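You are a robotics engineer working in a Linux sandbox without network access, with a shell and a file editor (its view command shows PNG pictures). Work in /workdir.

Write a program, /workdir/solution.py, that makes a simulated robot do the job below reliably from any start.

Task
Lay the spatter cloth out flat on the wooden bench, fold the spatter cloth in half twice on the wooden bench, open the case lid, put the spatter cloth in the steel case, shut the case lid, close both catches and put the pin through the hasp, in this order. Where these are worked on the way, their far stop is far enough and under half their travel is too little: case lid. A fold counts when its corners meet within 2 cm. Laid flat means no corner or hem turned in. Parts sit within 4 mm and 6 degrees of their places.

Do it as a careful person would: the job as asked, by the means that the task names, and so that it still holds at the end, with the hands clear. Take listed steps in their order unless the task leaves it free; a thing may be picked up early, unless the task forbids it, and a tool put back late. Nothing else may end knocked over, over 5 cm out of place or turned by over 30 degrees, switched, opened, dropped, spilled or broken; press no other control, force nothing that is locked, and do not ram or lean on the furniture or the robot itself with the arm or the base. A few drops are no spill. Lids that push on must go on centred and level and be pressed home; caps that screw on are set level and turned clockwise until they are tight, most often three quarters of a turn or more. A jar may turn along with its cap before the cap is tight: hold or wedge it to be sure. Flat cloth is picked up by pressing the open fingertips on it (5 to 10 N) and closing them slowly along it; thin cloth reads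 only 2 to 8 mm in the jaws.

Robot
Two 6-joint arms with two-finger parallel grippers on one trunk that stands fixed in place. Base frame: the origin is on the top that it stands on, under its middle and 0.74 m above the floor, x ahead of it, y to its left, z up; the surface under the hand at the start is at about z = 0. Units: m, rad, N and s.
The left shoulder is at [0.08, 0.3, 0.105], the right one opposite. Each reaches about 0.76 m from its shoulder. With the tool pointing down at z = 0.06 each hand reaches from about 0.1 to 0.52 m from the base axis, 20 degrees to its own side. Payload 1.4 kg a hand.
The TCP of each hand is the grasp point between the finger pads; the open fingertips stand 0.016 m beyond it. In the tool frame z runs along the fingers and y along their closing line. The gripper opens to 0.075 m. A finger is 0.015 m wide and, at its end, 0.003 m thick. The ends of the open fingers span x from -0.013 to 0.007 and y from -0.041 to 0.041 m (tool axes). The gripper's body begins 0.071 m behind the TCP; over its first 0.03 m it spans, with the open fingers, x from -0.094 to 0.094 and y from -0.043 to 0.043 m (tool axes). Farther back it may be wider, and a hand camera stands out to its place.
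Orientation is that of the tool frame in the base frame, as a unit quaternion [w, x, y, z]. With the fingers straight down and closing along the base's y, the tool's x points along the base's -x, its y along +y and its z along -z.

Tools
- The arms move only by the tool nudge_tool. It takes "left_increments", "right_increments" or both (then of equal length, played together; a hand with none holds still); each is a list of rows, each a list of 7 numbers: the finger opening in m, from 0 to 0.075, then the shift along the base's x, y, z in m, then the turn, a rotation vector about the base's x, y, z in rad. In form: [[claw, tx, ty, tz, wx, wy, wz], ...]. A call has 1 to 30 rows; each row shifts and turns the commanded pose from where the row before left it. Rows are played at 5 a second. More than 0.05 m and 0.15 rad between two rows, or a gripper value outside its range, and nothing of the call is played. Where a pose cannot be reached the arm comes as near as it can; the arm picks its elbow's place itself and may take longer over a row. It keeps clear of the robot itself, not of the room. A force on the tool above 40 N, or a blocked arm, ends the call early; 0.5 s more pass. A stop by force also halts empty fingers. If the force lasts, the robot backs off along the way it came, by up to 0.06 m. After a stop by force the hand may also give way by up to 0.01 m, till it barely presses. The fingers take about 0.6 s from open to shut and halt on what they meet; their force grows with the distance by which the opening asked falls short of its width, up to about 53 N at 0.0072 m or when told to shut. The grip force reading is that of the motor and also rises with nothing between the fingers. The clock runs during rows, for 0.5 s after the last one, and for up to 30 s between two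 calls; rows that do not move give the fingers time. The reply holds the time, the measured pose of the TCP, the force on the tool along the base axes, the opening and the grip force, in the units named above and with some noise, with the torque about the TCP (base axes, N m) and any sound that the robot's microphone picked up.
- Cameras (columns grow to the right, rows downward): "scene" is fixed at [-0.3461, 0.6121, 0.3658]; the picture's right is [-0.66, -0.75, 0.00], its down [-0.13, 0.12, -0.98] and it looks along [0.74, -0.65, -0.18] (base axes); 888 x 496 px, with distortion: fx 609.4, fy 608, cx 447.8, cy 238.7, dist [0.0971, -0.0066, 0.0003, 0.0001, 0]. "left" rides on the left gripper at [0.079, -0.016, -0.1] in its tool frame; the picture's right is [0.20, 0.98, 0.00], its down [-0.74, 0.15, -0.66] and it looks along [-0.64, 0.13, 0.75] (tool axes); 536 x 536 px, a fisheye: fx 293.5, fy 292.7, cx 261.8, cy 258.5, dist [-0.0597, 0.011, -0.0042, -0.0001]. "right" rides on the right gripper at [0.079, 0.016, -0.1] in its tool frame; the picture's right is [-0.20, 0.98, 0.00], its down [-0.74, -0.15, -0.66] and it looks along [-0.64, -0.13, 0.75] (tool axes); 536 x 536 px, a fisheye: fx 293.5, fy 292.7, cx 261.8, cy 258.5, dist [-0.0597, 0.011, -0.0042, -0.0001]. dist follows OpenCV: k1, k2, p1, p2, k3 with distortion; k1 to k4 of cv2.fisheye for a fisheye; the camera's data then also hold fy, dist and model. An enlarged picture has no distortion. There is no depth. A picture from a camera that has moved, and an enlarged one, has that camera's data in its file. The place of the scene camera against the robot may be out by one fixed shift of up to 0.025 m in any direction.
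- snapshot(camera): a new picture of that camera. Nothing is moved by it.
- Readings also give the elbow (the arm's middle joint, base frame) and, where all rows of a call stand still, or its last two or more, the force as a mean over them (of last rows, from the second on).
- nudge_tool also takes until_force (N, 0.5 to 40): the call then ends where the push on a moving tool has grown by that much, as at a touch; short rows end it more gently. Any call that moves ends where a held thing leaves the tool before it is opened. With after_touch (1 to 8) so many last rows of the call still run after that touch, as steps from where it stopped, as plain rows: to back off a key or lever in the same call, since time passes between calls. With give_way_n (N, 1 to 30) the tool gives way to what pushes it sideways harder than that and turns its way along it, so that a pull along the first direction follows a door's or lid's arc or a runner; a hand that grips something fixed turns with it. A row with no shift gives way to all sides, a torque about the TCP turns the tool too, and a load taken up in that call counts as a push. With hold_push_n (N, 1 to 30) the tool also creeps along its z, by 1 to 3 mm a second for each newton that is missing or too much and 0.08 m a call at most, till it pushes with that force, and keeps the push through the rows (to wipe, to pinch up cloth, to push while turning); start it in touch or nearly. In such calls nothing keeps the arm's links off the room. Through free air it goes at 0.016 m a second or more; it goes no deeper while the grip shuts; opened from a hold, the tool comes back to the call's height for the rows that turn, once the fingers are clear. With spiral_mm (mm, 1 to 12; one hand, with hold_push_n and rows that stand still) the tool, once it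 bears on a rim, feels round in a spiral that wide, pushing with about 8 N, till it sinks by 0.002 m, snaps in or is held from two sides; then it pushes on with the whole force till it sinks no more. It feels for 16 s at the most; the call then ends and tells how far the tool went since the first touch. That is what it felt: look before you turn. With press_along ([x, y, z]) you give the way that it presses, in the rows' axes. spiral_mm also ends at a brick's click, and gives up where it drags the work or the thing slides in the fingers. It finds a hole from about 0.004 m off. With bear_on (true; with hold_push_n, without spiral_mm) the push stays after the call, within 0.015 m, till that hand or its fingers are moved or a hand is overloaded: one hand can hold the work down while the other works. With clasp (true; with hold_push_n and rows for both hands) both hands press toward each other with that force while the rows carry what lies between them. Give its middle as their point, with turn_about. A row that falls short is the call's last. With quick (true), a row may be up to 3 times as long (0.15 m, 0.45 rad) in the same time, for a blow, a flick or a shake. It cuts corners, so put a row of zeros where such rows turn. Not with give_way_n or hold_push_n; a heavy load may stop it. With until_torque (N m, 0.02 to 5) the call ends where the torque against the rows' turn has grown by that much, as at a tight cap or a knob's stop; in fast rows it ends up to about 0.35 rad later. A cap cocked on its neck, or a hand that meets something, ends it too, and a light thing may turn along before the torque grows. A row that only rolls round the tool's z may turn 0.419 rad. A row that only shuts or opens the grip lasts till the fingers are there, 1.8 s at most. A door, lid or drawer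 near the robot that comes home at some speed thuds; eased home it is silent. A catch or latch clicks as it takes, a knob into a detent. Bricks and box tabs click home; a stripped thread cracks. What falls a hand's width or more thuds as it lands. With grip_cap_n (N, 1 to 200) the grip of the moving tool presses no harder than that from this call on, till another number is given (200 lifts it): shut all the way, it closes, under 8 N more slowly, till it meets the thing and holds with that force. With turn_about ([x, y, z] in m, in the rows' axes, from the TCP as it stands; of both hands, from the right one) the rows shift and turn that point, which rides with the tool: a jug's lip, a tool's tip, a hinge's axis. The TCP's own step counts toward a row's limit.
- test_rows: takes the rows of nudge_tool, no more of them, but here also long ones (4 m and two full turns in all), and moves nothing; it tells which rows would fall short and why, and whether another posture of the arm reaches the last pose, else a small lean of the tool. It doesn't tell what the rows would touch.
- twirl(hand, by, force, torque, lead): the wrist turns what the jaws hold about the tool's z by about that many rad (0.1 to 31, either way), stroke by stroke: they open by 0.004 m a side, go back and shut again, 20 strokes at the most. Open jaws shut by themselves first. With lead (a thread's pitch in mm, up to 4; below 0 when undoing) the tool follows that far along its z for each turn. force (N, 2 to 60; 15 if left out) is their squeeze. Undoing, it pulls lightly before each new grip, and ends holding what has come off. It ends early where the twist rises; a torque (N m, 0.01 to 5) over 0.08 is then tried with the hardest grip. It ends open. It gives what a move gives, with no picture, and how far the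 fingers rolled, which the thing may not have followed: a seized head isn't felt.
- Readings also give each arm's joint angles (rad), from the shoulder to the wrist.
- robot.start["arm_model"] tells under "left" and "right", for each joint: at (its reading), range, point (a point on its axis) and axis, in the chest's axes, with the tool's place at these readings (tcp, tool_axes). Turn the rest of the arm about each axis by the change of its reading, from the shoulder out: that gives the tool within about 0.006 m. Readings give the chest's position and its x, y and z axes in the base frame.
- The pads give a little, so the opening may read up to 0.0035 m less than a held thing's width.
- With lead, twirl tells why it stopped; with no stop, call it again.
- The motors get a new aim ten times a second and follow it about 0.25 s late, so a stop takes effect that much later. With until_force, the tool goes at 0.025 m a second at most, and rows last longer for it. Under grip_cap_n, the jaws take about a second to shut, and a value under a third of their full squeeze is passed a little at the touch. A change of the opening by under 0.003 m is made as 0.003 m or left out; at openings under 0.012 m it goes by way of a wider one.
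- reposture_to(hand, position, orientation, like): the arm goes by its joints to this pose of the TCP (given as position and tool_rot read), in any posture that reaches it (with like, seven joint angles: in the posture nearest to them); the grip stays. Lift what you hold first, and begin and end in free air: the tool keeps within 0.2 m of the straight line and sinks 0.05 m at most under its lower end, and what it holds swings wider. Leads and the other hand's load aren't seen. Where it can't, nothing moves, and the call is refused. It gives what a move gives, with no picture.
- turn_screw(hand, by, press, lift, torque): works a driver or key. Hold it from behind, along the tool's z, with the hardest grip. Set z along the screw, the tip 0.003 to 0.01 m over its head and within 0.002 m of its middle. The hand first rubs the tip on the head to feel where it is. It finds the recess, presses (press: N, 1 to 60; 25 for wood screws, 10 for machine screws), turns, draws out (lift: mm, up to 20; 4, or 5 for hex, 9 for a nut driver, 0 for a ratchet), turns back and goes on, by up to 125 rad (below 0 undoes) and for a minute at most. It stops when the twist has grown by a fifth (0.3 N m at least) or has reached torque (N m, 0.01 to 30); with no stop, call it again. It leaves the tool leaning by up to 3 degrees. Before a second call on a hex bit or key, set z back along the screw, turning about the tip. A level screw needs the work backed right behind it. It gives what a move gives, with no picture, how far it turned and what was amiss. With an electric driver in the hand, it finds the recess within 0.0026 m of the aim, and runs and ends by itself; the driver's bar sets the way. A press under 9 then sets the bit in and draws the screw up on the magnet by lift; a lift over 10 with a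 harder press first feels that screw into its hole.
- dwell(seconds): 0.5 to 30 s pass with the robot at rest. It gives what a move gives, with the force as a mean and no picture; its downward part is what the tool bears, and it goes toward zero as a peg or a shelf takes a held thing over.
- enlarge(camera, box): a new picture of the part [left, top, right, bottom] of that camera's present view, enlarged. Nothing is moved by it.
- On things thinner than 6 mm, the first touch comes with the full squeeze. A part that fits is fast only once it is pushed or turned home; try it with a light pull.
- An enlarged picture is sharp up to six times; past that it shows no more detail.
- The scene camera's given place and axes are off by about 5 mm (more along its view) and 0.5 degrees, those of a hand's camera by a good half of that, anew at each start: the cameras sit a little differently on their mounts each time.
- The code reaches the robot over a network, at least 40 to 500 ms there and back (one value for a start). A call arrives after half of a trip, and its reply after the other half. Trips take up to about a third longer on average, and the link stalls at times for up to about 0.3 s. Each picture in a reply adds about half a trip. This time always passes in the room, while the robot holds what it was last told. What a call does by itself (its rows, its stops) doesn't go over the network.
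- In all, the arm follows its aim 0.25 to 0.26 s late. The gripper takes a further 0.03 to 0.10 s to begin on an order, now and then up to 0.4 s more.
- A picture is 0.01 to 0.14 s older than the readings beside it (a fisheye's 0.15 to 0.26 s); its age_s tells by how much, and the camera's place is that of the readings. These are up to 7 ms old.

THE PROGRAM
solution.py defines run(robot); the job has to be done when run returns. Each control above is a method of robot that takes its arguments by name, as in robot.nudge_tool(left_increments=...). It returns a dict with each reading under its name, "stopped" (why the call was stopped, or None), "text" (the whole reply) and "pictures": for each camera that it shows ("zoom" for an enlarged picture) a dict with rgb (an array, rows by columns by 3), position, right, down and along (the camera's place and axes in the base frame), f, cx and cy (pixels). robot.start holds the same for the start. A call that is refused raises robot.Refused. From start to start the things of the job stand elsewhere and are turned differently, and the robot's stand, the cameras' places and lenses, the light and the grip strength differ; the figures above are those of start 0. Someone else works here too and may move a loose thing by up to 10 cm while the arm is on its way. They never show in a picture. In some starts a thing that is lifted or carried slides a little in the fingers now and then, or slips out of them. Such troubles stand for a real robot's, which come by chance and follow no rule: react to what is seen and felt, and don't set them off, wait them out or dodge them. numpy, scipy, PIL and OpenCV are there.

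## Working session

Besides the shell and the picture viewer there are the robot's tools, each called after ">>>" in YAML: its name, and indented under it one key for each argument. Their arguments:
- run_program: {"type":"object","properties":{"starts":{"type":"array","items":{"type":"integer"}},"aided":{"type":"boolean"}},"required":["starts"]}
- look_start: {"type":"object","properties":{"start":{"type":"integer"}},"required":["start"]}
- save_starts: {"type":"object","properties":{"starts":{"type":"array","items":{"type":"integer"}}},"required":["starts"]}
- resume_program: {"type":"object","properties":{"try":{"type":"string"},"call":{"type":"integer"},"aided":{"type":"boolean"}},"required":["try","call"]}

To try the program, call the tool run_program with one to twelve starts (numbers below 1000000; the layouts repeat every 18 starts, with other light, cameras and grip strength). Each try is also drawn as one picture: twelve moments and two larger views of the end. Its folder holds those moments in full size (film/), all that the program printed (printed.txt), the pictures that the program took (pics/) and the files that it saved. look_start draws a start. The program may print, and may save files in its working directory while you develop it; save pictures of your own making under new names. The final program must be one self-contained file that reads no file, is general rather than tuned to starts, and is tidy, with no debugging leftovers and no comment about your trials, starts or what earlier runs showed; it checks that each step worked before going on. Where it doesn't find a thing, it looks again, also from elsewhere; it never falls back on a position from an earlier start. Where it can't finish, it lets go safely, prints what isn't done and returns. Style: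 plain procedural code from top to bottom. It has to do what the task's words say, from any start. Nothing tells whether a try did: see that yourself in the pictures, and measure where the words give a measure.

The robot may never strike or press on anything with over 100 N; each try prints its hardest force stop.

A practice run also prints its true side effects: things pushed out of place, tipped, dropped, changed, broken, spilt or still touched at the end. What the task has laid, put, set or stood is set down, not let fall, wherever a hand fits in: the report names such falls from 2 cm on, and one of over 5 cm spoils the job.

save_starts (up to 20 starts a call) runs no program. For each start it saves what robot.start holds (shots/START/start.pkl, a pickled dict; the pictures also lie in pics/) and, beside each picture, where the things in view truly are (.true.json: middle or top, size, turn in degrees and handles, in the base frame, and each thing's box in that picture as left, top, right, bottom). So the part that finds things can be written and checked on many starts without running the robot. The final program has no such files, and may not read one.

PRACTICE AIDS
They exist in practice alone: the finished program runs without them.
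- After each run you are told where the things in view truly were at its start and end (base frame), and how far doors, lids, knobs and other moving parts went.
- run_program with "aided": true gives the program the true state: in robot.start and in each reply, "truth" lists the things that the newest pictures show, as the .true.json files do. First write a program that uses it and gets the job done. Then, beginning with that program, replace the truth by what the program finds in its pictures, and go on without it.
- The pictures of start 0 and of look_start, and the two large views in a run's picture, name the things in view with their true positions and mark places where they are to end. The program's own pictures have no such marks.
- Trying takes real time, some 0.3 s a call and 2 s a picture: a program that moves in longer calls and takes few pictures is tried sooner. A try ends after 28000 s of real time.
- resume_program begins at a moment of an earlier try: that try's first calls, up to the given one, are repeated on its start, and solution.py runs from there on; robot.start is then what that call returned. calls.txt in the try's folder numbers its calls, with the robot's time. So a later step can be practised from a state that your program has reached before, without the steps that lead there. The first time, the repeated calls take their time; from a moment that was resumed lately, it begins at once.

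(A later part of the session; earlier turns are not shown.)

```bash
cd /workdir; ls; ls src dev runs; wc -l src/*.py
```

```text
dev
pics
runs
shots
solution.py
src
start0
dev:
a.png
al.py
al2.py
b.png
ba.py
ba0.pkl
ba2.pkl
ba7.pkl
body.py
brief.sh
cal.pkl
cal2.pkl
e1.py
e2.py
e3.py
fake.py
fit.py
fit2.py
fit3.py
kin.py
lib0.py
lib1.py
lib2.py
m0.png
m2.png
mk.py
mk2.py
mont.py
savecal.py
sfm.py
sfm0.pkl
sfm2.pkl
sfm7.pkl
t1.py
t10.py
t2.py
t3.py
t4.py
t5.py
t6.py
t7.py
t8.py
t9.py
tie.py
tie0.pkl
tie2.pkl
tie7.pkl
vis0.py

runs:
002_start9
003_start0
004_start0
005_start0
005_start2
005_start7
007_start0
007_start2
007_start7
008_start0
008_start1
008_start10
008_start12
008_start13
008_start17
008_start2
008_start3
008_start4
008_start7
008_start8
008_start9
009_start0
009_start1
009_start2
009_start3
009_start8
009_start9
010_start1
010_start2
010_start3
010_start4
010_start8
011_start1
011_start3
011_start8
011_start9
012_start1
012_start17
012_start7
012_start9
013_start1
013_start17
013_start2
013_start3
013_start4
013_start8
013_start9
014_start0
015_start1
015_start17
015_start2
015_start3
015_start4
015_start7
015_start8
015_start9

src:
a_geom.py
b_calib.py
c_move.py
d_hold.py
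dev.py
e_see.py
f_flat.py
x1.py
x2.py
x3.py
x4.py
x5.py
x6.py
x7.py
  168 src/a_geom.py
  113 src/b_calib.py
  302 src/c_move.py
  133 src/d_hold.py
   63 src/dev.py
  160 src/e_see.py
  206 src/f_flat.py
    9 src/x1.py
   56 src/x2.py
   21 src/x3.py
   26 src/x4.py
   42 src/x5.py
   17 src/x6.py
   14 src/x7.py
 1330 total
```

```bash
cd /workdir; cat src/a_geom.py src/c_move.py
```

```text
"""Lay the spatter cloth flat, fold it twice, shut it in the steel case, close the catches and pin the hasp."""
from types import SimpleNamespace

import cv2
import numpy as np
from scipy.ndimage import label, map_coordinates
from scipy.optimize import least_squares
from scipy.spatial.transform import Rotation

# ---------------------------------------------------------------- the arms

SIDE = {"left": 1.0, "right": -1.0}
OTHER = {"left": "right", "right": "left"}
JOINT_LOW = np.array([-2.5, -1.536, 0.4, -1.536, -1.536, -2.059])
JOINT_HIGH = np.array([2.5, 2.059, 3.054, 1.536, 1.536, 2.059])
DOWN = np.diag([-1.0, 1.0, -1.0])
UP = np.array([0.0, 0.0, 1.0])
TIP = np.array([0.003, 0.0, 0.016])  # between the fingertips, in tool axes
OPEN = 0.075

S = SimpleNamespace()  # what the program knows of the robot and the bench


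class Failed(Exception):
    """A step could not be done."""


def unit(v):
    v = np.asarray(v, float)
    return v / (np.linalg.norm(v, axis=-1, keepdims=True) + 1e-12)


def size(v):
    return np.linalg.norm(v, axis=-1)


def turn(axis, angle):
    """Rotation matrices about the x, y or z axis (0, 1, 2)."""
    angle = np.asarray(angle, float)
    i, j = (axis + 1) % 3, (axis + 2) % 3
    R = np.zeros(angle.shape + (3, 3))
    R[..., axis, axis] = 1
    R[..., i, i] = R[..., j, j] = np.cos(angle)
    R[..., j, i] = np.sin(angle)
    R[..., i, j] = -np.sin(angle)
    return R


def spin(vector):
    return Rotation.from_rotvec(vector).as_matrix()


def arm_base(hand):
    return np.array([0.06, 0.3 * SIDE[hand], 0.105])


def links(hand, q):
    """Origin and axes of the upper arm, the forearm, the wrist and the tool at joint angles q."""
    q = np.moveaxis(np.asarray(q, float), -1, 0)
    post = turn(2, q[0])
    upper = post @ turn(1, q[1])
    fore = upper @ turn(1, q[2])
    wrist = fore @ turn(1, q[3])
    tool = wrist @ turn(0, q[4]) @ turn(2, q[5])
    shoulder = arm_base(hand) + post @ [0.02, 0, 0]
    elbow = shoulder + upper @ [0, 0, 0.264]
    swivel = elbow + fore @ [-0.06, 0, 0.245] + wrist @ [0, 0, 0.074]
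    return (shoulder, upper), (elbow, fore), (swivel, wrist), (swivel + tool @ [0.044, 0, 0.1663], tool)


def forward(hand, q):
    return links(hand, q)[3]


def inverse(hand, p, R):
    """Joint angles for TCP poses; NaN where the arm is too short."""
    w = p - R @ [0.044, 0, 0.1663] - arm_base(hand)
    post = np.arctan2(w[..., 1], w[..., 0])
    M = turn(2, -post) @ R
    pitch = (np.arctan2(M[..., 0, 2], M[..., 2, 2]) + 1) % (2 * np.pi) - 1
    out = size(w[..., :2]) - 0.02 - 0.074 * np.sin(pitch)
    up = w[..., 2] - 0.074 * np.cos(pitch)
    a, b = 0.264, np.hypot(0.06, 0.245)
    cosine = (out ** 2 + up ** 2 - a ** 2 - b ** 2) / (2 * a * b)
    bend = np.arccos(np.where(abs(cosine) > 1, np.nan, cosine))
    lift = np.arctan2(out, up) - np.arctan2(b * np.sin(bend), a + b * np.cos(bend))
    elbow = bend + np.arctan2(0.06, 0.245)
    swing = -np.arcsin(np.clip(M[..., 1, 2], -1, 1))
    return np.stack([post, lift, elbow, pitch - lift - elbow, swing, np.arctan2(M[..., 1, 0], M[..., 1, 1])], -1)


def joint_room(q):
    """How far the tightest joint is from its limit, or the wrist from over the base; negative out of reach."""
    pitch = np.cumsum(q[..., 1:4], -1)
    out = 0.02 + np.sin(pitch) @ [0.264, 0.245, 0.074] - 0.06 * np.cos(pitch[..., 1])
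    return np.nan_to_num(np.minimum(np.minimum(q - JOINT_LOW, JOINT_HIGH - q).min(-1), 4 * (out - 0.05)), nan=-1.0)


def read_joints(reply, hand):
    j, s = reply[hand + "_joint angles"], -SIDE[hand]
    return np.array([s * j[0], j[1], j[3], j[4], s * (j[5] - np.pi / 2), s * j[6]])


def true_tool(hand, q, errors):
    """The true TCP pose at readings q. errors: joint offsets, base shift, camera shift and turn, base tilt."""
    p, R = forward(hand, q + errors[:6])
    tilt = spin([*errors[15:], 0])
    return (p - arm_base(hand)) @ tilt.T + arm_base(hand) + errors[6:9], tilt @ R


def readings_for(hand, p, R):
    """The joint readings at which the TCP truly has this pose."""
    errors = S.errors[hand]
    tilt = spin([*errors[15:], 0])
    return inverse(hand, (p - arm_base(hand) - errors[6:9]) @ tilt + arm_base(hand), tilt.T @ R) - errors[:6]


def true_camera(hand, q, errors):
    p, R = true_tool(hand, q, errors)
    s = SIDE[hand]
    along, right = unit([-0.643, 0.133 * s, 0.754]), unit([0.203 * s, 0.979, 0])
    down = unit(np.cross(along, right))
    mount = np.column_stack([np.cross(down, along), down, along])
    return p + R @ ([0.079, -0.0163 * s, -0.1002] + errors[9:12]), R @ spin(errors[12:15]) @ mount


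# ---------------------------------------------------------------- the cameras

def to_pixels(view, X):
    """Pixels of points given in the camera's own axes."""
    r = np.hypot(X[..., 0], X[..., 1]) + 1e-12
    if view.get("model") == "fisheye":
        t = np.minimum(np.arctan2(r, X[..., 2]), 1.5)
        scale = t * np.polyval([*view["dist"][3::-1], 1], t * t) / r
    else:
        scale = 1 / np.maximum(X[..., 2], 1e-6)
    return X[..., :2] * scale[..., None] * [view["f"], view.get("fy", view["f"])] + [view["cx"], view["cy"]]


def to_rays(view, pixels):
    """Directions of pixels in the camera's own axes."""
    xy = (np.asarray(pixels, float) - [view["cx"], view["cy"]]) / [view["f"], view.get("fy", view["f"])]
    t = r = size(xy)[..., None]
    if view.get("model") == "fisheye":
        for _ in range(8):
            t = np.minimum(r / np.polyval([*view["dist"][3::-1], 1], t * t), 1.5)
    else:
        t = np.arctan(r)
    return np.concatenate([unit(xy) * np.sin(t), np.cos(t)], -1)


def project(view, points):
    return to_pixels(view, (np.asarray(points, float) - view["eye"]) @ view["axes"])


def rays(view, pixels):
    return to_rays(view, pixels) @ view["axes"].T


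def on_plane(view, pixels, z):
    d = rays(view, pixels)
    return view["eye"] + d * ((z - view["eye"][2]) / np.minimum(d[..., 2:], -1e-6))


def sample(view, image, points):
    """The values of an image of this view at a grid of points in the room."""
    uv = project(view, points).astype(np.float32)
    return cv2.remap(image.astype(np.float32), uv[..., 0], uv[..., 1], cv2.INTER_LINEAR)


# ---------------------------------------------------------------- keeping clear

def in_room(x, y, z=0.0):
    """A point given in the case's frame: x along the hinge, y from the catches to the hinge."""
    return np.stack(np.broadcast_arrays(x, y, z), -1) @ turn(2, S.case[2]).T + [S.case[0], S.case[1], 0]


def in_case(points):
    return (np.asarray(points, float) - [S.case[0], S.case[1], 0]) @ turn(2, S.case[2])


def body(hand, q, grip):
    """Centres and radii of spheres that cover the arm. The fingers come first and the upper arm last."""
    half = grip / 2
    finger = ((0.002, 0.002, 0.012, 0.004), (-0.002, 0.003, 0, 0.008), (-0.008, 0.004, -0.015, 0.012),
              (-0.012, 0.007, -0.035, 0.016), (-0.006, 0.012, -0.058, 0.015), (-0.04, 0.008, -0.052, 0.02),
              (-0.08, 0.012, -0.06, 0.014))
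    gripper = [[x, side * (half + y), z, r] for x, y, z, r in finger for side in (1, -1)]
    gripper += [[x, y, -0.083, 0.017] for x in (-0.078, -0.044, -0.012) for y in (-0.03, 0.03)]
    gripper += [[-0.07, 0, -0.105, 0.03], [-0.044, 0, -0.115, 0.034], [-0.044, 0, -0.15, 0.034],
                [0.03, -0.008 * SIDE[hand], -0.11, 0.01], [0.085, -0.016 * SIDE[hand], -0.104, 0.02]]
    parts = ([[0, 0, z, 0.038] for z in (0, 0.07, 0.14, 0.2)],
             [[0, 0, 0, 0.05]] + [[-0.06, 0, z, 0.035] for z in (0.05, 0.11, 0.17)],
             [[-0.07, 0, 0, 0.044], [-0.03, 0, -0.04, 0.035], [0, 0, -0.074, 0.045]], gripper)
    centres = [origin[..., None, :] + np.array(part)[:, :3] @ np.swapaxes(R, -1, -2)
               for (origin, R), part in zip(links(hand, q + S.errors[hand][:6]), parts)]
    radii = np.concatenate([np.array(part)[:, 3] for part in parts[::-1]])
    return np.concatenate(centres[::-1], -2) + S.errors[hand][6:9], radii


def box_distance(points, low, high):
    gap = np.maximum(np.array(low) - points, points - np.array(high))
    return size(np.maximum(gap, 0)) + np.minimum(gap.max(-1), 0)


def clearance(hand, q, grip=OPEN, floor=0.0, case=True, other=True):
    """The arm's least distance from the room. The bench counts as `floor` high, and not for the fingers at 0."""
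    centres, radii = body(hand, q, grip)
    own = size(centres[..., :-4, None, :] - centres[..., None, -4:-1, :]).min(-1) - radii[-1] - 0.008
    own[..., -4:] = 1
    centres, radii = centres[..., :-4, :], radii[:-4]
    local = in_case(centres)
    bench = centres[..., 2] - floor
    if floor == 0:
        bench[..., :8] = 1
    gaps = [own, bench, 0.866 * (S.far - local[..., 0]) + 0.5 * local[..., 2],
            box_distance(local, [-1, -2, -1], [-0.025, S.side, 0.045]), box_distance(local, [-1, 0.2, -1], [1, 2, 0.075]),
            size(centres[..., :2]) - np.where(centres[..., 2] < 0.12, 0.055, 0.03),
            size(centres - arm_base(hand) + [0, 0, 0.05]) - 0.06]
    if case:
        gaps += [box_distance(local, [-0.14, -0.115, -1], [0.112, 0.12, 0.056]),
                 box_distance(local, [-0.088, -0.172, -1], [0.088, -0.1, 0.042]),
                 box_distance(local, [-0.088, -0.14, -1], [0.088, -0.1, 0.06]),
                 box_distance(local, [-0.052, -0.072, -1], [0.052, -0.058, 0.088])]
        if S.lid_open:
            gaps.append(box_distance(local, [-0.112, 0.11, -1], [0.112, 0.19, 0.29]))
    if other:
        theirs, their_radii = body(OTHER[hand], joints(OTHER[hand]), OPEN)
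        squares = (centres ** 2).sum(-1)[..., None] - 2 * centres @ theirs.T + (theirs ** 2).sum(-1)
        gaps.append((np.sqrt(abs(squares)) - their_radii).min(-1) - 0.025)
    return np.nan_to_num((np.min(gaps, 0) - radii).min(-1), nan=-1.0)


# ---------------------------------------------------------------- moving

def joints(hand):
    return read_joints(S.reply, hand)


def tip_pose(hand):
    p, R = true_tool(hand, joints(hand), S.errors[hand])
    return p + R @ TIP, R


def joints_at(hand, tip, R):
    return readings_for(hand, tip - R @ TIP, R)


def width(hand):
    return S.reply[hand + "_grip_width"]


def angle_between(A, B):
    return np.arccos(np.clip(((A * B).sum((-1, -2)) - 1) / 2, -1, 1))


def hand_axes(yaw, lean=0.0):
    """Fingers down and closing across the heading `yaw`, their tips leaning forward along it."""
    return turn(2, yaw) @ turn(1, -np.asarray(lean)) @ DOWN


def play(rows, **options):
    """Send rows to the hands. Returns why they were stopped, if they were."""
    for first in range(0, max(map(len, rows.values())), 30):
        part = {hand: np.array(r[first:first + 30], float) for hand, r in rows.items()}
        S.reply = S.robot.nudge_tool(**{hand + "_increments": r.tolist() for hand, r in part.items()}, **options)
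        S.grip.update({hand: r[-1, 0] for hand, r in part.items()})
        if S.reply["stopped"]:
            return S.reply["stopped"]
    return None


def follow(paths, step=0.035, grip=None, **options):
    """Run the hands together along finely spaced paths of joint readings, at most `step` a row."""
    poses = {hand: forward(hand, path) for hand, path in paths.items()}
    if any(np.isnan(p).any() for p, _ in poses.values()):
        raise Failed("a place is out of reach")
    effort = np.max([np.maximum(size(np.diff(p, axis=0)) / step, angle_between(R[1:], R[:-1]) / 0.135)
                     for p, R in poses.values()], 0)
    effort = np.r_[0, np.cumsum(effort + 1e-6)]
    marks = np.linspace(0, effort[-1], int(effort[-1]) + 2)
    rows = {}
    for hand, path in paths.items():
        p, R = forward(hand, np.stack([np.interp(marks, effort, joint) for joint in np.transpose(path)], -1))
        turns = Rotation.from_matrix(R[1:] @ R[:-1].transpose(0, 2, 1)).as_rotvec()
        rows[hand] = np.c_[np.full(len(turns), S.grip[hand] if grip is None else grip), np.diff(p, axis=0), turns]
    return play(rows, **options)


def through(waypoints, pieces=12):
    """A finely spaced path through joint waypoints."""
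    return np.concatenate([np.linspace(a, b, pieces, axis=-2) for a, b in zip(waypoints, waypoints[1:])], -2)


def line(hand, tip, R=None):
    """The joint path on which the fingertips go straight to a place."""
    start, R0 = tip_pose(hand)
    share = np.linspace(0, 1, 25)[:, None]
    turning = np.zeros(3) if R is None else Rotation.from_matrix(R @ R0.T).as_rotvec()
    return joints_at(hand, start + share * (tip - start), spin(share * turning) @ R0)


def go(hand, tip, R=None, **options):
    return follow({hand: line(hand, tip, R)}, **options)


def shift(hands, by, step=0.03, **options):
    """Move the hands by a vector without turning them."""
    count = int(size(np.array(by, float)) / step) + 1
    return play({hand: [[S.grip[hand], *np.divide(by, count), 0, 0, 0]] * count for hand in hands}, **options)


def settle(aims, within=0.0012):
    """Take out what the soft joints leave between the fingertips and their aims."""
    for _ in range(4):
        misses = {hand: aim - tip_pose(hand)[0] for hand, aim in aims.items()}
        rows = {hand: [[S.grip[hand], *miss * min(1, 0.03 / size(miss)), 0, 0, 0]]
                for hand, miss in misses.items() if size(miss) > within}
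        if not rows or play(rows):
            return


def fingers(hands, openings, **options):
    return play({hand: [[opening, 0, 0, 0, 0, 0, 0] for opening in openings] for hand in hands}, **options)


def travel(hand, goal, grip=None, floor=None):
    """Take the arm through free air to the joint readings `goal`, round what is in the way."""
    start, floor = joints(hand), S.pile if floor is None else floor
    spread = np.linspace(0, 0.7, 240)[:, None] * [1, 1, 1, 1, 0.5, 0.3]
    vias = np.clip((start + goal) / 2 + spread * S.random.normal(size=spread.shape), JOINT_LOW + 0.06, JOINT_HIGH - 0.06)
    paths = through([start + 0 * vias, vias, goal + 0 * vias], 9)
    tight = np.maximum(0.03 - clearance(hand, paths, floor=floor), 0) + 0.3 * np.maximum(0.05 - joint_room(paths), 0)
    via = vias[np.argmin(size(vias - start) + size(vias - goal) + 1000 * (tight ** 2).sum(1) + 10 * tight.sum(1))]
    if follow({hand: through([start, via, goal], 20)}, step=0.045, grip=grip):
        raise Failed(f"the {hand} arm met something on its way")


def park(hand):
    """Fold the arm back over its own base."""
    travel(hand, np.array([0.1 * SIDE[hand], -0.5, 1.95, 1.2, 0, 0]), grip=OPEN)


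# ---------------------------------------------------------------- looking

def arms_in_sight(hand, q):
    """The spheres that can hide something from this hand's camera: its own arm above the wrist, and the other arm."""
    (own, own_radii), (theirs, their_radii) = body(hand, q, OPEN), body(OTHER[hand], joints(OTHER[hand]), OPEN)
    fixed = np.r_[theirs, [arm_base(h) - 0.05 * UP for h in SIDE]]
    fixed = np.broadcast_to(fixed, own.shape[:-2] + fixed.shape)
    return np.concatenate([own[..., -8:, :], fixed], -2), np.r_[own_radii[-8:], their_radii, 0.05, 0.05] + 0.008


def look(hand, box=None):
    """A picture from a hand's camera, with the camera's true place."""
    if box is None:
        view = S.robot.snapshot(camera=hand)["pictures"][hand]
    else:
        view = S.robot.enlarge(camera=hand, box=[int(b) for b in box])["pictures"]["zoom"]
    view = dict(view, hand=hand, q=joints(hand), grip=width(hand), arms=arms_in_sight(hand, joints(hand)))
    view["eye"], view["axes"] = true_camera(hand, view["q"], S.errors[hand])
    keep_view(view)  # dev
    return view


def viewpoints(hand, target, near, far, count=6000, slants=(0, 1)):
    """Reachable joint readings from which the camera sees the target above the fingers."""
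    slant, bearing, roll, distance = S.random.uniform([slants[0], 0, 0, near], [slants[1], 7, 7, far], (count, 4)).T
    camera = turn(2, bearing) @ turn(1, np.pi - slant) @ turn(2, roll)
    eye = target - camera[..., 2] * distance[:, None]
    eye0, axes0 = true_camera(hand, joints(hand), S.errors[hand])
    p0, R0 = true_tool(hand, joints(hand), S.errors[hand])
    R = camera @ turn(0, -0.48) @ axes0.T @ R0
    q = readings_for(hand, eye + R @ (R0.T @ (p0 - eye0)), R)
    good = joint_room(q) > 0.1
    good[good] = clearance(hand, q[good], floor=S.pile) > 0.025
    return q[good]


def behind_arms(eye, directions, centres, radii):
    centres = centres - eye[..., None, :]
    grazing = np.sqrt(np.maximum((centres ** 2).sum(-1) - radii ** 2, 0))
    return (directions @ np.swapaxes(centres, -1, -2) > grazing[..., None, :]).any(-1)


def shows(hand, q, spots):
    """Which spots the camera has in clear sight at joint readings q, and the way from it to each."""
    eye, axes = true_camera(hand, q, S.errors[hand])
    lens = S.robot.start["pictures"][hand]
    ways = spots - eye[..., None, :]
    u, v = np.moveaxis(to_pixels(lens, ways @ axes) - [lens["cx"], lens["cy"]], -1, 0)
    clear = (np.hypot(u, v) < 245) & (v < 0.6 * np.maximum(0, abs(u) - 100) - 55)
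    return clear & ~behind_arms(eye, unit(ways), *arms_in_sight(hand, q)), ways


def look_over(hand, spots, views=(), distance=0.35, from_side=False):
    """Take the picture that adds most to what the views so far show of these spots."""
    spots = np.reshape(spots, (-1, 3))
    q = viewpoints(hand, spots.mean(0), 0.6 * distance, 1.5 * distance, 8000, (1.2, 1.7) if from_side else (0, 1))
    if len(q) == 0:
        raise Failed("there is no view of a place")
    clear, ways = shows(hand, q, spots)
    worth = clear * abs(from_side - unit(ways)[..., 2] ** 2) * np.minimum(distance / size(ways), 1)
    for view in views:
        seen, old_ways = shows(view["hand"], view["q"], spots)
        worth *= np.where(seen, 0.4 * np.minimum(size(unit(ways) - unit(old_ways)) / 0.45, 1), 1)
    travel(hand, q[np.argmax(worth.sum(1) / (1 + 0.04 * size(q - joints(hand))))], grip=OPEN)
    return look(hand)


def square(middle, side, count=5):
    """A level grid of spots about a point."""
    steps = np.linspace(-side / 2, side / 2, count)
    return middle + np.array([[x, y, 0] for x in steps for y in steps])


def rough_case(view):
    """The place (x, y, yaw) of the shut case, if this view shows most of it."""
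    mask = case_mask(view)
    if mask is None:
        return None
    points = on_plane(view, outline(mask), CASE_TOP)[:, :2]
    middle, sides, angle = cv2.minAreaRect(points.astype(np.float32) * 1000)
    if min(sides) < 150 or max(sides) > 330:
        return None
    yaws = np.radians(angle) + np.arange(4) * np.pi / 2
    lid = np.stack(np.meshgrid(np.linspace(-0.05, 0.05, 20), np.linspace(-0.09, -0.04, 20), [0.075]), -1)[:, :, 0]
    dark = view["rgb"][..., 1] < 0.6 * np.median(view["rgb"][mask][:, 1])
    handle = [sample(view, dark, lid @ turn(2, yaw).T + np.r_[middle, 0] / 1000).mean() + np.cos(yaw) for yaw in yaws]
    return np.r_[np.array(middle) / 1000, (yaws[np.argmax(handle)] + np.pi) % (2 * np.pi) - np.pi]


def find_case():
    """Find the case, and from views all round it what the readings of each arm are out by."""
    rest = {hand: joints(hand) for hand in SIDE}
    for hand in SIDE:
        shift([hand], [-0.08, 0, 0.02])
        park(hand)
    for hand, y in (("left", 0.1), ("right", -0.1), ("left", 0.3), ("right", -0.3)):
        case = rough_case(look_over(hand, square([0.35, y, 0], 0.3)))
        if case is not None:
            break
        park(hand)
    else:
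        raise Failed("the case was not found")
    S.case, views = case, []
    for _ in range(2):
        for hand in ("left", "right"):
            park(OTHER[hand])
            q = viewpoints(hand, in_room(0, 0, CASE_TOP), 0.2, 0.45, 12000)
            chosen = [q[0]]
            while len(chosen) < 10:
                chosen.append(q[np.argmax(size((q[:, None] - chosen) * [2, 1.5, 1.5, 1.5, 1, 0.7]).min(1))])
            while chosen:
                travel(hand, chosen.pop(np.argmin(size(chosen - joints(hand)))))
                views.append(look(hand))
        S.case, S.errors, left_over = fit_errors(views, S.case, rest)
        note("case", S.case, "left over", np.percentile(left_over, [50, 80, 100]) * 293, len(left_over))  # dev
        if np.percentile(left_over, 80) < 0.008:
            return
    raise Failed("the views of the case do not agree")


def begin(robot):
    S.robot, S.reply = robot, robot.start
    S.grip = {hand: OPEN for hand in SIDE}
    S.errors = {hand: 0 * ERROR_SPREAD for hand in SIDE}
    S.random = np.random.default_rng(0)
    S.case, S.lid_open = np.array([0.36, 0.1, 0.0]), False
    S.far, S.side, S.pile, S.held = 0.12, -0.505, 0.09, {}
```

```bash
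cd /workdir; cat src/d_hold.py src/e_see.py
```

```text
# ---------------------------------------------------------------- taking and carrying

HOVER = 0.06


def heading(v):
    return np.arctan2(v[..., 1], v[..., 0])


def level(angle):
    """The level unit vector with this heading."""
    return np.stack([np.cos(angle), np.sin(angle), 0 * angle], -1)


def wrap(angle, period=2 * np.pi):
    return (angle + period / 2) % period - period / 2


def strain(hand, q, grip, want=0.015, **room):
    """A cost that is nil where the arm has room in its joints and round it, and passes 1 where it has too little."""
    return (np.maximum(0.16 - joint_room(q), 0) / 0.09) ** 4 + (
        np.maximum(want - clearance(hand, q, grip, **room), 0) / (want - 0.004)) ** 4


def stance(hand, point, closing, grip, later=None, **room):
    """The best tool axes with both fingertips level at a point, closing along the heading `closing`, and their cost.

    later: a place and a turn about the vertical for which the wrist has to have room too."""
    yaw, lean = (a.ravel() for a in np.meshgrid(closing + np.radians(np.arange(0, 360, 5)), np.arange(-0.7, 0.8, 0.05)))
    R = hand_axes(yaw, lean)
    cost = lean ** 2 + 8 * wrap(yaw + np.pi / 2 - closing, np.pi) ** 2
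    R, yaw, cost = R[cost < 4], yaw[cost < 4], cost[cost < 4]
    for rise in (0, HOVER):
        q = joints_at(hand, point + rise * UP, R)
        cost = cost + strain(hand, q, grip, **room) + 0.015 * np.nan_to_num((q[:, 4:] ** 2).sum(1))
    if later is not None:
        roll = wrap(yaw - heading(point - arm_base(hand))) + later[1] - wrap(
            heading(later[0] - arm_base(hand)) - heading(point - arm_base(hand)))
        cost = cost + 2 * np.maximum(abs(roll) - 1.9, 0) ** 2
    return R[np.argmin(cost)], cost.min()


def hover(hand, point, R, opening):
    travel(hand, joints_at(hand, point + HOVER * UP, R), grip=opening)


def pinch(hand, point, R, push=7):
    """From above it, press the open fingertips on the cloth and close them along it. True if cloth is then held."""
    go(hand, point + 0.012 * UP, R, step=0.02)
    settle({hand: point + 0.009 * UP}, 0.002)
    shift([hand], -0.012 * UP)
    fingers([hand], [S.grip[hand]] * 3, hold_push_n=push, press_along=[0, 0, -1])
    look(hand)  # dev
    for _ in range(3):
        steps = [*np.arange(width(hand) - 0.004, 0.002, -0.004), 0, 0]
        if not fingers([hand], steps, hold_push_n=push, press_along=[0, 0, -1]):
            break
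    S.held[hand] = heading(R[:, 1]) - np.pi / 2
    ease(hand, 0.015)
    look(hand)  # dev
    note("pinched", hand, width(hand))  # dev
    return holds(hand)


def holds(hand):
    return width(hand) > 0.00025


def ease(hand, height=0.012):
    """Take the push off the bench."""
    aim = tip_pose(hand)[0] * [1, 1, 0] + height * UP
    shift([hand], (0.012 + height) * UP)
    settle({hand: aim}, 0.006)


def plan_carry(hand, route, lean):
    """Joint readings that take the fingertips along a route, the jaws kept square to the cloth as the arm allows."""
    start, R = tip_pose(hand)
    points = through([start, *route], 6)
    turning = Rotation.from_matrix(spin(np.cross(-UP, lean)) @ hand_axes(S.held[hand]) @ R.T).as_rotvec()
    wishes = spin(np.linspace(0, 1, len(points))[:, None] * turning) @ R
    path = [joints(hand)]
    for point, wish in zip(points[1:], wishes[1:]):
        hem = np.cross(wish[:, 1], UP)
        for spread in (0.4, 0.12, 0.03):
            tries = spin(np.linspace(0, spread, 120)[:, None] * S.random.normal(size=(120, 3))) @ R
            q = joints_at(hand, point, tries)
            cost = 0.6 * angle_between(tries, wish) ** 2 + 2 * (tries[..., 1] @ hem) ** 2 + 0.2 * size(q - path[-1]) ** 2
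            best = np.argmin(np.nan_to_num(cost + strain(hand, q, 0, 0.02, other=False), nan=1e9))
            R = tries[best]
        path.append(q[best])


def carry(routes, lean=(0, 0, 0), step=0.02, **options):
    """Take the hands along their routes, turning them to the headings in S.held and tipping them toward `lean`."""
    paths = {hand: plan_carry(hand, route, lean) for hand, route in routes.items()}
    for hand, path in paths.items():  # dev
        note("carry", hand, "room", joint_room(path).min(), "clear", clearance(hand, path, 0, other=False).min(), "jump", abs(np.diff(path, axis=0)).max(), "z", forward(hand, path[-1])[1][:, 2].round(2), "y", forward(hand, path[-1])[1][:, 1].round(2))  # dev
    return follow({hand: through(path, 4) for hand, path in paths.items()}, step, **options)


def between_hands():
    return tip_pose("right")[0] - tip_pose("left")[0]


def abreast(x, y, z, span):
    """Places for the two hands side by side about a point of the case's frame."""
    return {hand: in_room(x, y + SIDE[hand] * span / 2, z) for hand in SIDE}


def carry_both(stations, **options):
    return carry({hand: [station[hand] for station in stations] for hand in SIDE}, **options)


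def stretch(most, step):
    """Move the hands apart till the cloth between them is taut. Returns how far apart they then are."""
    way = unit(between_hands())
    while size(between_hands()) < most:
        stopped = play({hand: [[0, *(-step / 2 * SIDE[hand] * way), 0, 0, 0], [0] * 7, [0] * 7] for hand in SIDE})
        pull = np.subtract(S.reply["left_force"], S.reply["right_force"]) @ way / 2
        note("span", size(between_hands()), "pull", pull)  # dev
        if stopped or pull > 3:
            break
    return size(between_hands())


def let_go(hands, opening=0.04, outward=0.0):
    """Open the fingers where they are and lift them clear."""
    fingers(hands, [0.012, opening / 2, opening, opening])
    carry({hand: [tip_pose(hand)[0] + 0.07 * UP + in_room(outward, 0) - in_room(0, 0)] for hand in hands})


# ---------------------------------------------------------------- seeing the cloth

CLOTH = 0.30  # its side
CELL = 0.001
MAP_X, MAP_Y = np.arange(-0.40, 0.25, CELL), np.arange(-0.70, 0.0, CELL)  # in the case's frame


def tints(view):
    """How much redder than green, and how much greener than blue, each pixel is; and the same for the wood."""
    rgb = np.log(cv2.GaussianBlur(view["rgb"].astype(np.float32), (0, 0), 0.8) + 3)
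    red, yellow = rgb[..., 0] - rgb[..., 1], rgb[..., 1] - rgb[..., 2]
    wood = (red > 0.08) & (red < 0.33) & (yellow > 0.2) & (yellow < 0.55)
    usual = (np.median(red[wood]), np.median(yellow[wood])) if wood.sum() > 3000 else (0.2, 0.35)
    return red - usual[0], yellow - usual[1]


def orangeness(view):
    """About 1 on the cloth and 0 on the wood."""
    red, yellow = tints(view)
    return np.where(red > yellow + 0.4, 0, (red - 0.4 * yellow) / 0.21)


def unhidden(view):
    """The pixels that are inside the lens's circle and not behind the fingers or an arm."""
    mask = np.zeros(view["rgb"].shape[:2], np.uint8)
    cv2.circle(mask, (int(view["cx"]), int(view["cy"])), 272, 1, -1)
    mask[:3] = mask[:, :3] = mask[:, -3:] = mask[355:] = 0
    p, R = true_tool(view["hand"], view["q"], S.errors[view["hand"]])
    finger = np.array([[0.009, -0.002, 0.019], [0.009, 0.006, 0.019], [0.009, 0.03, -0.054], [0.009, 0.03, -0.07],
                       [-0.05, -0.002, -0.06], [-0.013, -0.002, 0.016]]) + [0, view["grip"] / 2, 0]
    for side in (1, -1):
        cv2.fillPoly(mask, [project(view, p + (finger * [1, side, 1]) @ R.T).round().astype(np.int32)], 0)
    small = rays(view, np.mgrid[0:mask.shape[0]:4, 0:mask.shape[1]:4][::-1].transpose(1, 2, 0) + 1.5)
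    hidden = behind_arms(view["eye"], small.reshape(-1, 3), *view["arms"]).reshape(small.shape[:2])
    return mask * ~cv2.resize(hidden.astype(np.uint8), mask.shape[::-1], interpolation=cv2.INTER_NEAREST).astype(bool)


def map_points(z=0.001):
    return in_room(MAP_X[:, None], MAP_Y, z)


def from_map(pixels, z=0.001):
    return in_room(MAP_X[0] + CELL * pixels[..., 1], MAP_Y[0] + CELL * pixels[..., 0], z)


def cloth_map(views, z=0.001):
    """The bench cells that the cloth covers in every view that shows them."""
    points = map_points(z)
    seen = [sample(view, unhidden(view), points) > 0.99 for view in views]
    orange = np.min([np.where(s, sample(view, orangeness(view), points), 9) for view, s in zip(views, seen)], 0)
    seen = np.any(seen, 0)
    mask = cv2.morphologyEx((seen & (orange > 0.5)).astype(np.uint8), cv2.MORPH_CLOSE, np.ones((5, 5)))
    parts = blobs(mask, 3000)
    return cv2.drawContours(0 * mask, [outline(parts[0])], -1, 1, -1) if parts else None


def corners_of(mask):
    """The sharp, square corners of an outline, each with its two straight edges and how far these run."""
    line = from_map(outline(mask).astype(float))
    run = np.r_[0, np.cumsum(size(np.diff(line[::5], axis=0)))]
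    line = np.stack([np.interp(np.arange(0, run[-1], CELL), np.interp(np.arange(len(line)) / 5, np.arange(len(run)), run), c)
                     for c in line.T], -1)
    ahead, behind = unit(np.roll(line, -18, 0) - line), unit(np.roll(line, 18, 0) - line)
    sharp = np.where(np.cross(ahead, behind)[:, 2] > 0, (ahead * behind).sum(1), -1)
    found = []
    for k in np.nonzero((sharp > -0.55) & (sharp >= np.max([np.roll(sharp, s) for s in range(-14, 15)], 0)))[0]:
        edges = []
        for way in (1, -1):
            side = line[(k + way * np.arange(4, 330)) % len(line)]
            for count in (22, 30, 45, 70, 100, 130, 160, 190, 210, 230, 250, 270, 290):
                middle = side[:count].mean(0)
                along = np.linalg.svd(side[:count] - middle, full_matrices=False)[2][0]
                bow = size(np.cross(side[:count] - middle, along)).max()
                if count > 22 and bow > 0.0015 + 0.015 * count * CELL:
                    break
                if count <= 45:
                    edge = dict(middle=middle, along=along * np.sign(along @ (middle - line[k])), bow=bow)
                edge["run"] = (count + 4) * CELL
            edges.append(edge)
        a, b = edges
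        skew = np.arcsin(np.clip(a["along"] @ b["along"], -1, 1))
        if abs(skew) < 0.6:
            gone = np.linalg.lstsq(np.c_[a["along"], -b["along"]], b["middle"] - a["middle"], rcond=None)[0][0]
            point = a["middle"] + gone * a["along"]
            doubt = abs(skew) / 0.2 + size(line - point).min() / 0.004 + (a["bow"] + b["bow"]) / 0.004
            found.append(dict(point=point, edges=edges, inward=unit(a["along"] + b["along"]), doubt=doubt))
    return found


def roughness(view, points):
    """How strongly the cloth's shading breaks at a grid of points 1 mm apart: hems and creases stand out."""
    shade = np.log(sample(view, view["rgb"].sum(-1, dtype=np.float32), points) + 10)
    return abs(cv2.GaussianBlur(shade, (0, 0), 1.2) - cv2.GaussianBlur(shade, (0, 0), 3))


def corners_in(view):
    """The corners that one view shows clear of anything that hides the cloth, with how rough each is."""
    mask, found = cloth_map([view]), []
    for corner in [] if mask is None else corners_of(mask):
        a, b = (edge["along"] for edge in corner["edges"])
        steps = np.arange(-0.006, 0.06, CELL)
        patch = corner["point"] + steps[:, None, None] * a + steps[:, None] * b
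        seen = sample(view, unhidden(view), patch) > 0.99
        if seen[:25, :25].all():
            inner = roughness(view, patch[10:, 10:])[3:-10, 3:-10][seen[13:-10, 13:-10]]
            found.append(dict(corner, rough=np.percentile(inner, 97)))
    return found


def sure_corners(views):
    """The corners on which views from different sides agree, and which so lie on the bench; the surest first."""
    sightings = sorted((c for view in views for c in corners_in(view)), key=lambda c: c["doubt"])
    sure = []
    while sightings:
        first = sightings[0]
        alike = [size(c["point"] - first["point"]) < 0.01 and c["inward"] @ first["inward"] > 0.9 for c in sightings]
        group = [c for c, same in zip(sightings, alike) if same]
        sightings = [c for c, same in zip(sightings, alike) if not same]
        if len(group) > 1:
            points, rough = np.array([c["point"] for c in group]), min(c["rough"] for c in group)
            doubt = np.mean([c["doubt"] for c in group]) + size(points.std(0)) / 0.003 + min(rough / 0.06, 1.5)
            sure.append(dict(first, point=points.mean(0), rough=rough, doubt=doubt))
    return sorted(sure, key=lambda c: c["doubt"])


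def survey(middle):
    """Views of the cloth, sought first about `middle`, that show all its rim twice; and its outline."""
    views, spots = [], square(middle, 0.36)
    for _ in range(5):
        views.append(look_over("right", spots, views))
        mask = cloth_map(views)
        if mask is None:
            spots = square(middle, 0.5, 7)
            continue
        rim = outline(cv2.dilate(mask, np.ones((15, 15))))
        spots = from_map(rim[::len(rim) // 36])
        if (np.sum([shows("right", view["q"], spots)[0] for view in views], 0) >= 2).all():
            break
    if mask is None:
        raise Failed("the cloth was not found")
    return views, mask


def lowest_tip(views, under):
    """The middle of the lowest few centimetres of the cloth that hangs under a point, or None."""
    across = np.arange(-0.16, 0.161, 0.004)
    cells = np.stack(np.meshgrid(under[0] + across, under[1] + across, np.arange(0.1, under[2] - 0.1, 0.004)), -1)
    cells = cells.reshape(len(across) ** 2, -1, 3)
    seen = np.array([sample(view, unhidden(view), cells) > 0.99 for view in views])
    orange = np.array([sample(view, cv2.dilate(orangeness(view), np.ones((3, 3))), cells) > 0.5 for view in views])
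    solid = ((seen.sum(0) > 1) & (orange | ~seen).all(0)).reshape(len(across), len(across), -1)
    parts, count = label(solid, np.ones((3, 3, 3)))
    if count == 0:
        return None
    cloth = cells.reshape(-1, 3)[parts.ravel() == 1 + np.argmax(np.bincount(parts.ravel())[1:])]
    lowest = cloth[np.argmin(cloth[:, 2])]
    tip = cloth[(cloth[:, 2] < lowest[2] + 0.022) & (size(cloth - lowest) < 0.035)]
    return np.r_[tip[:, :2].mean(0), lowest[2] + 0.018]
```

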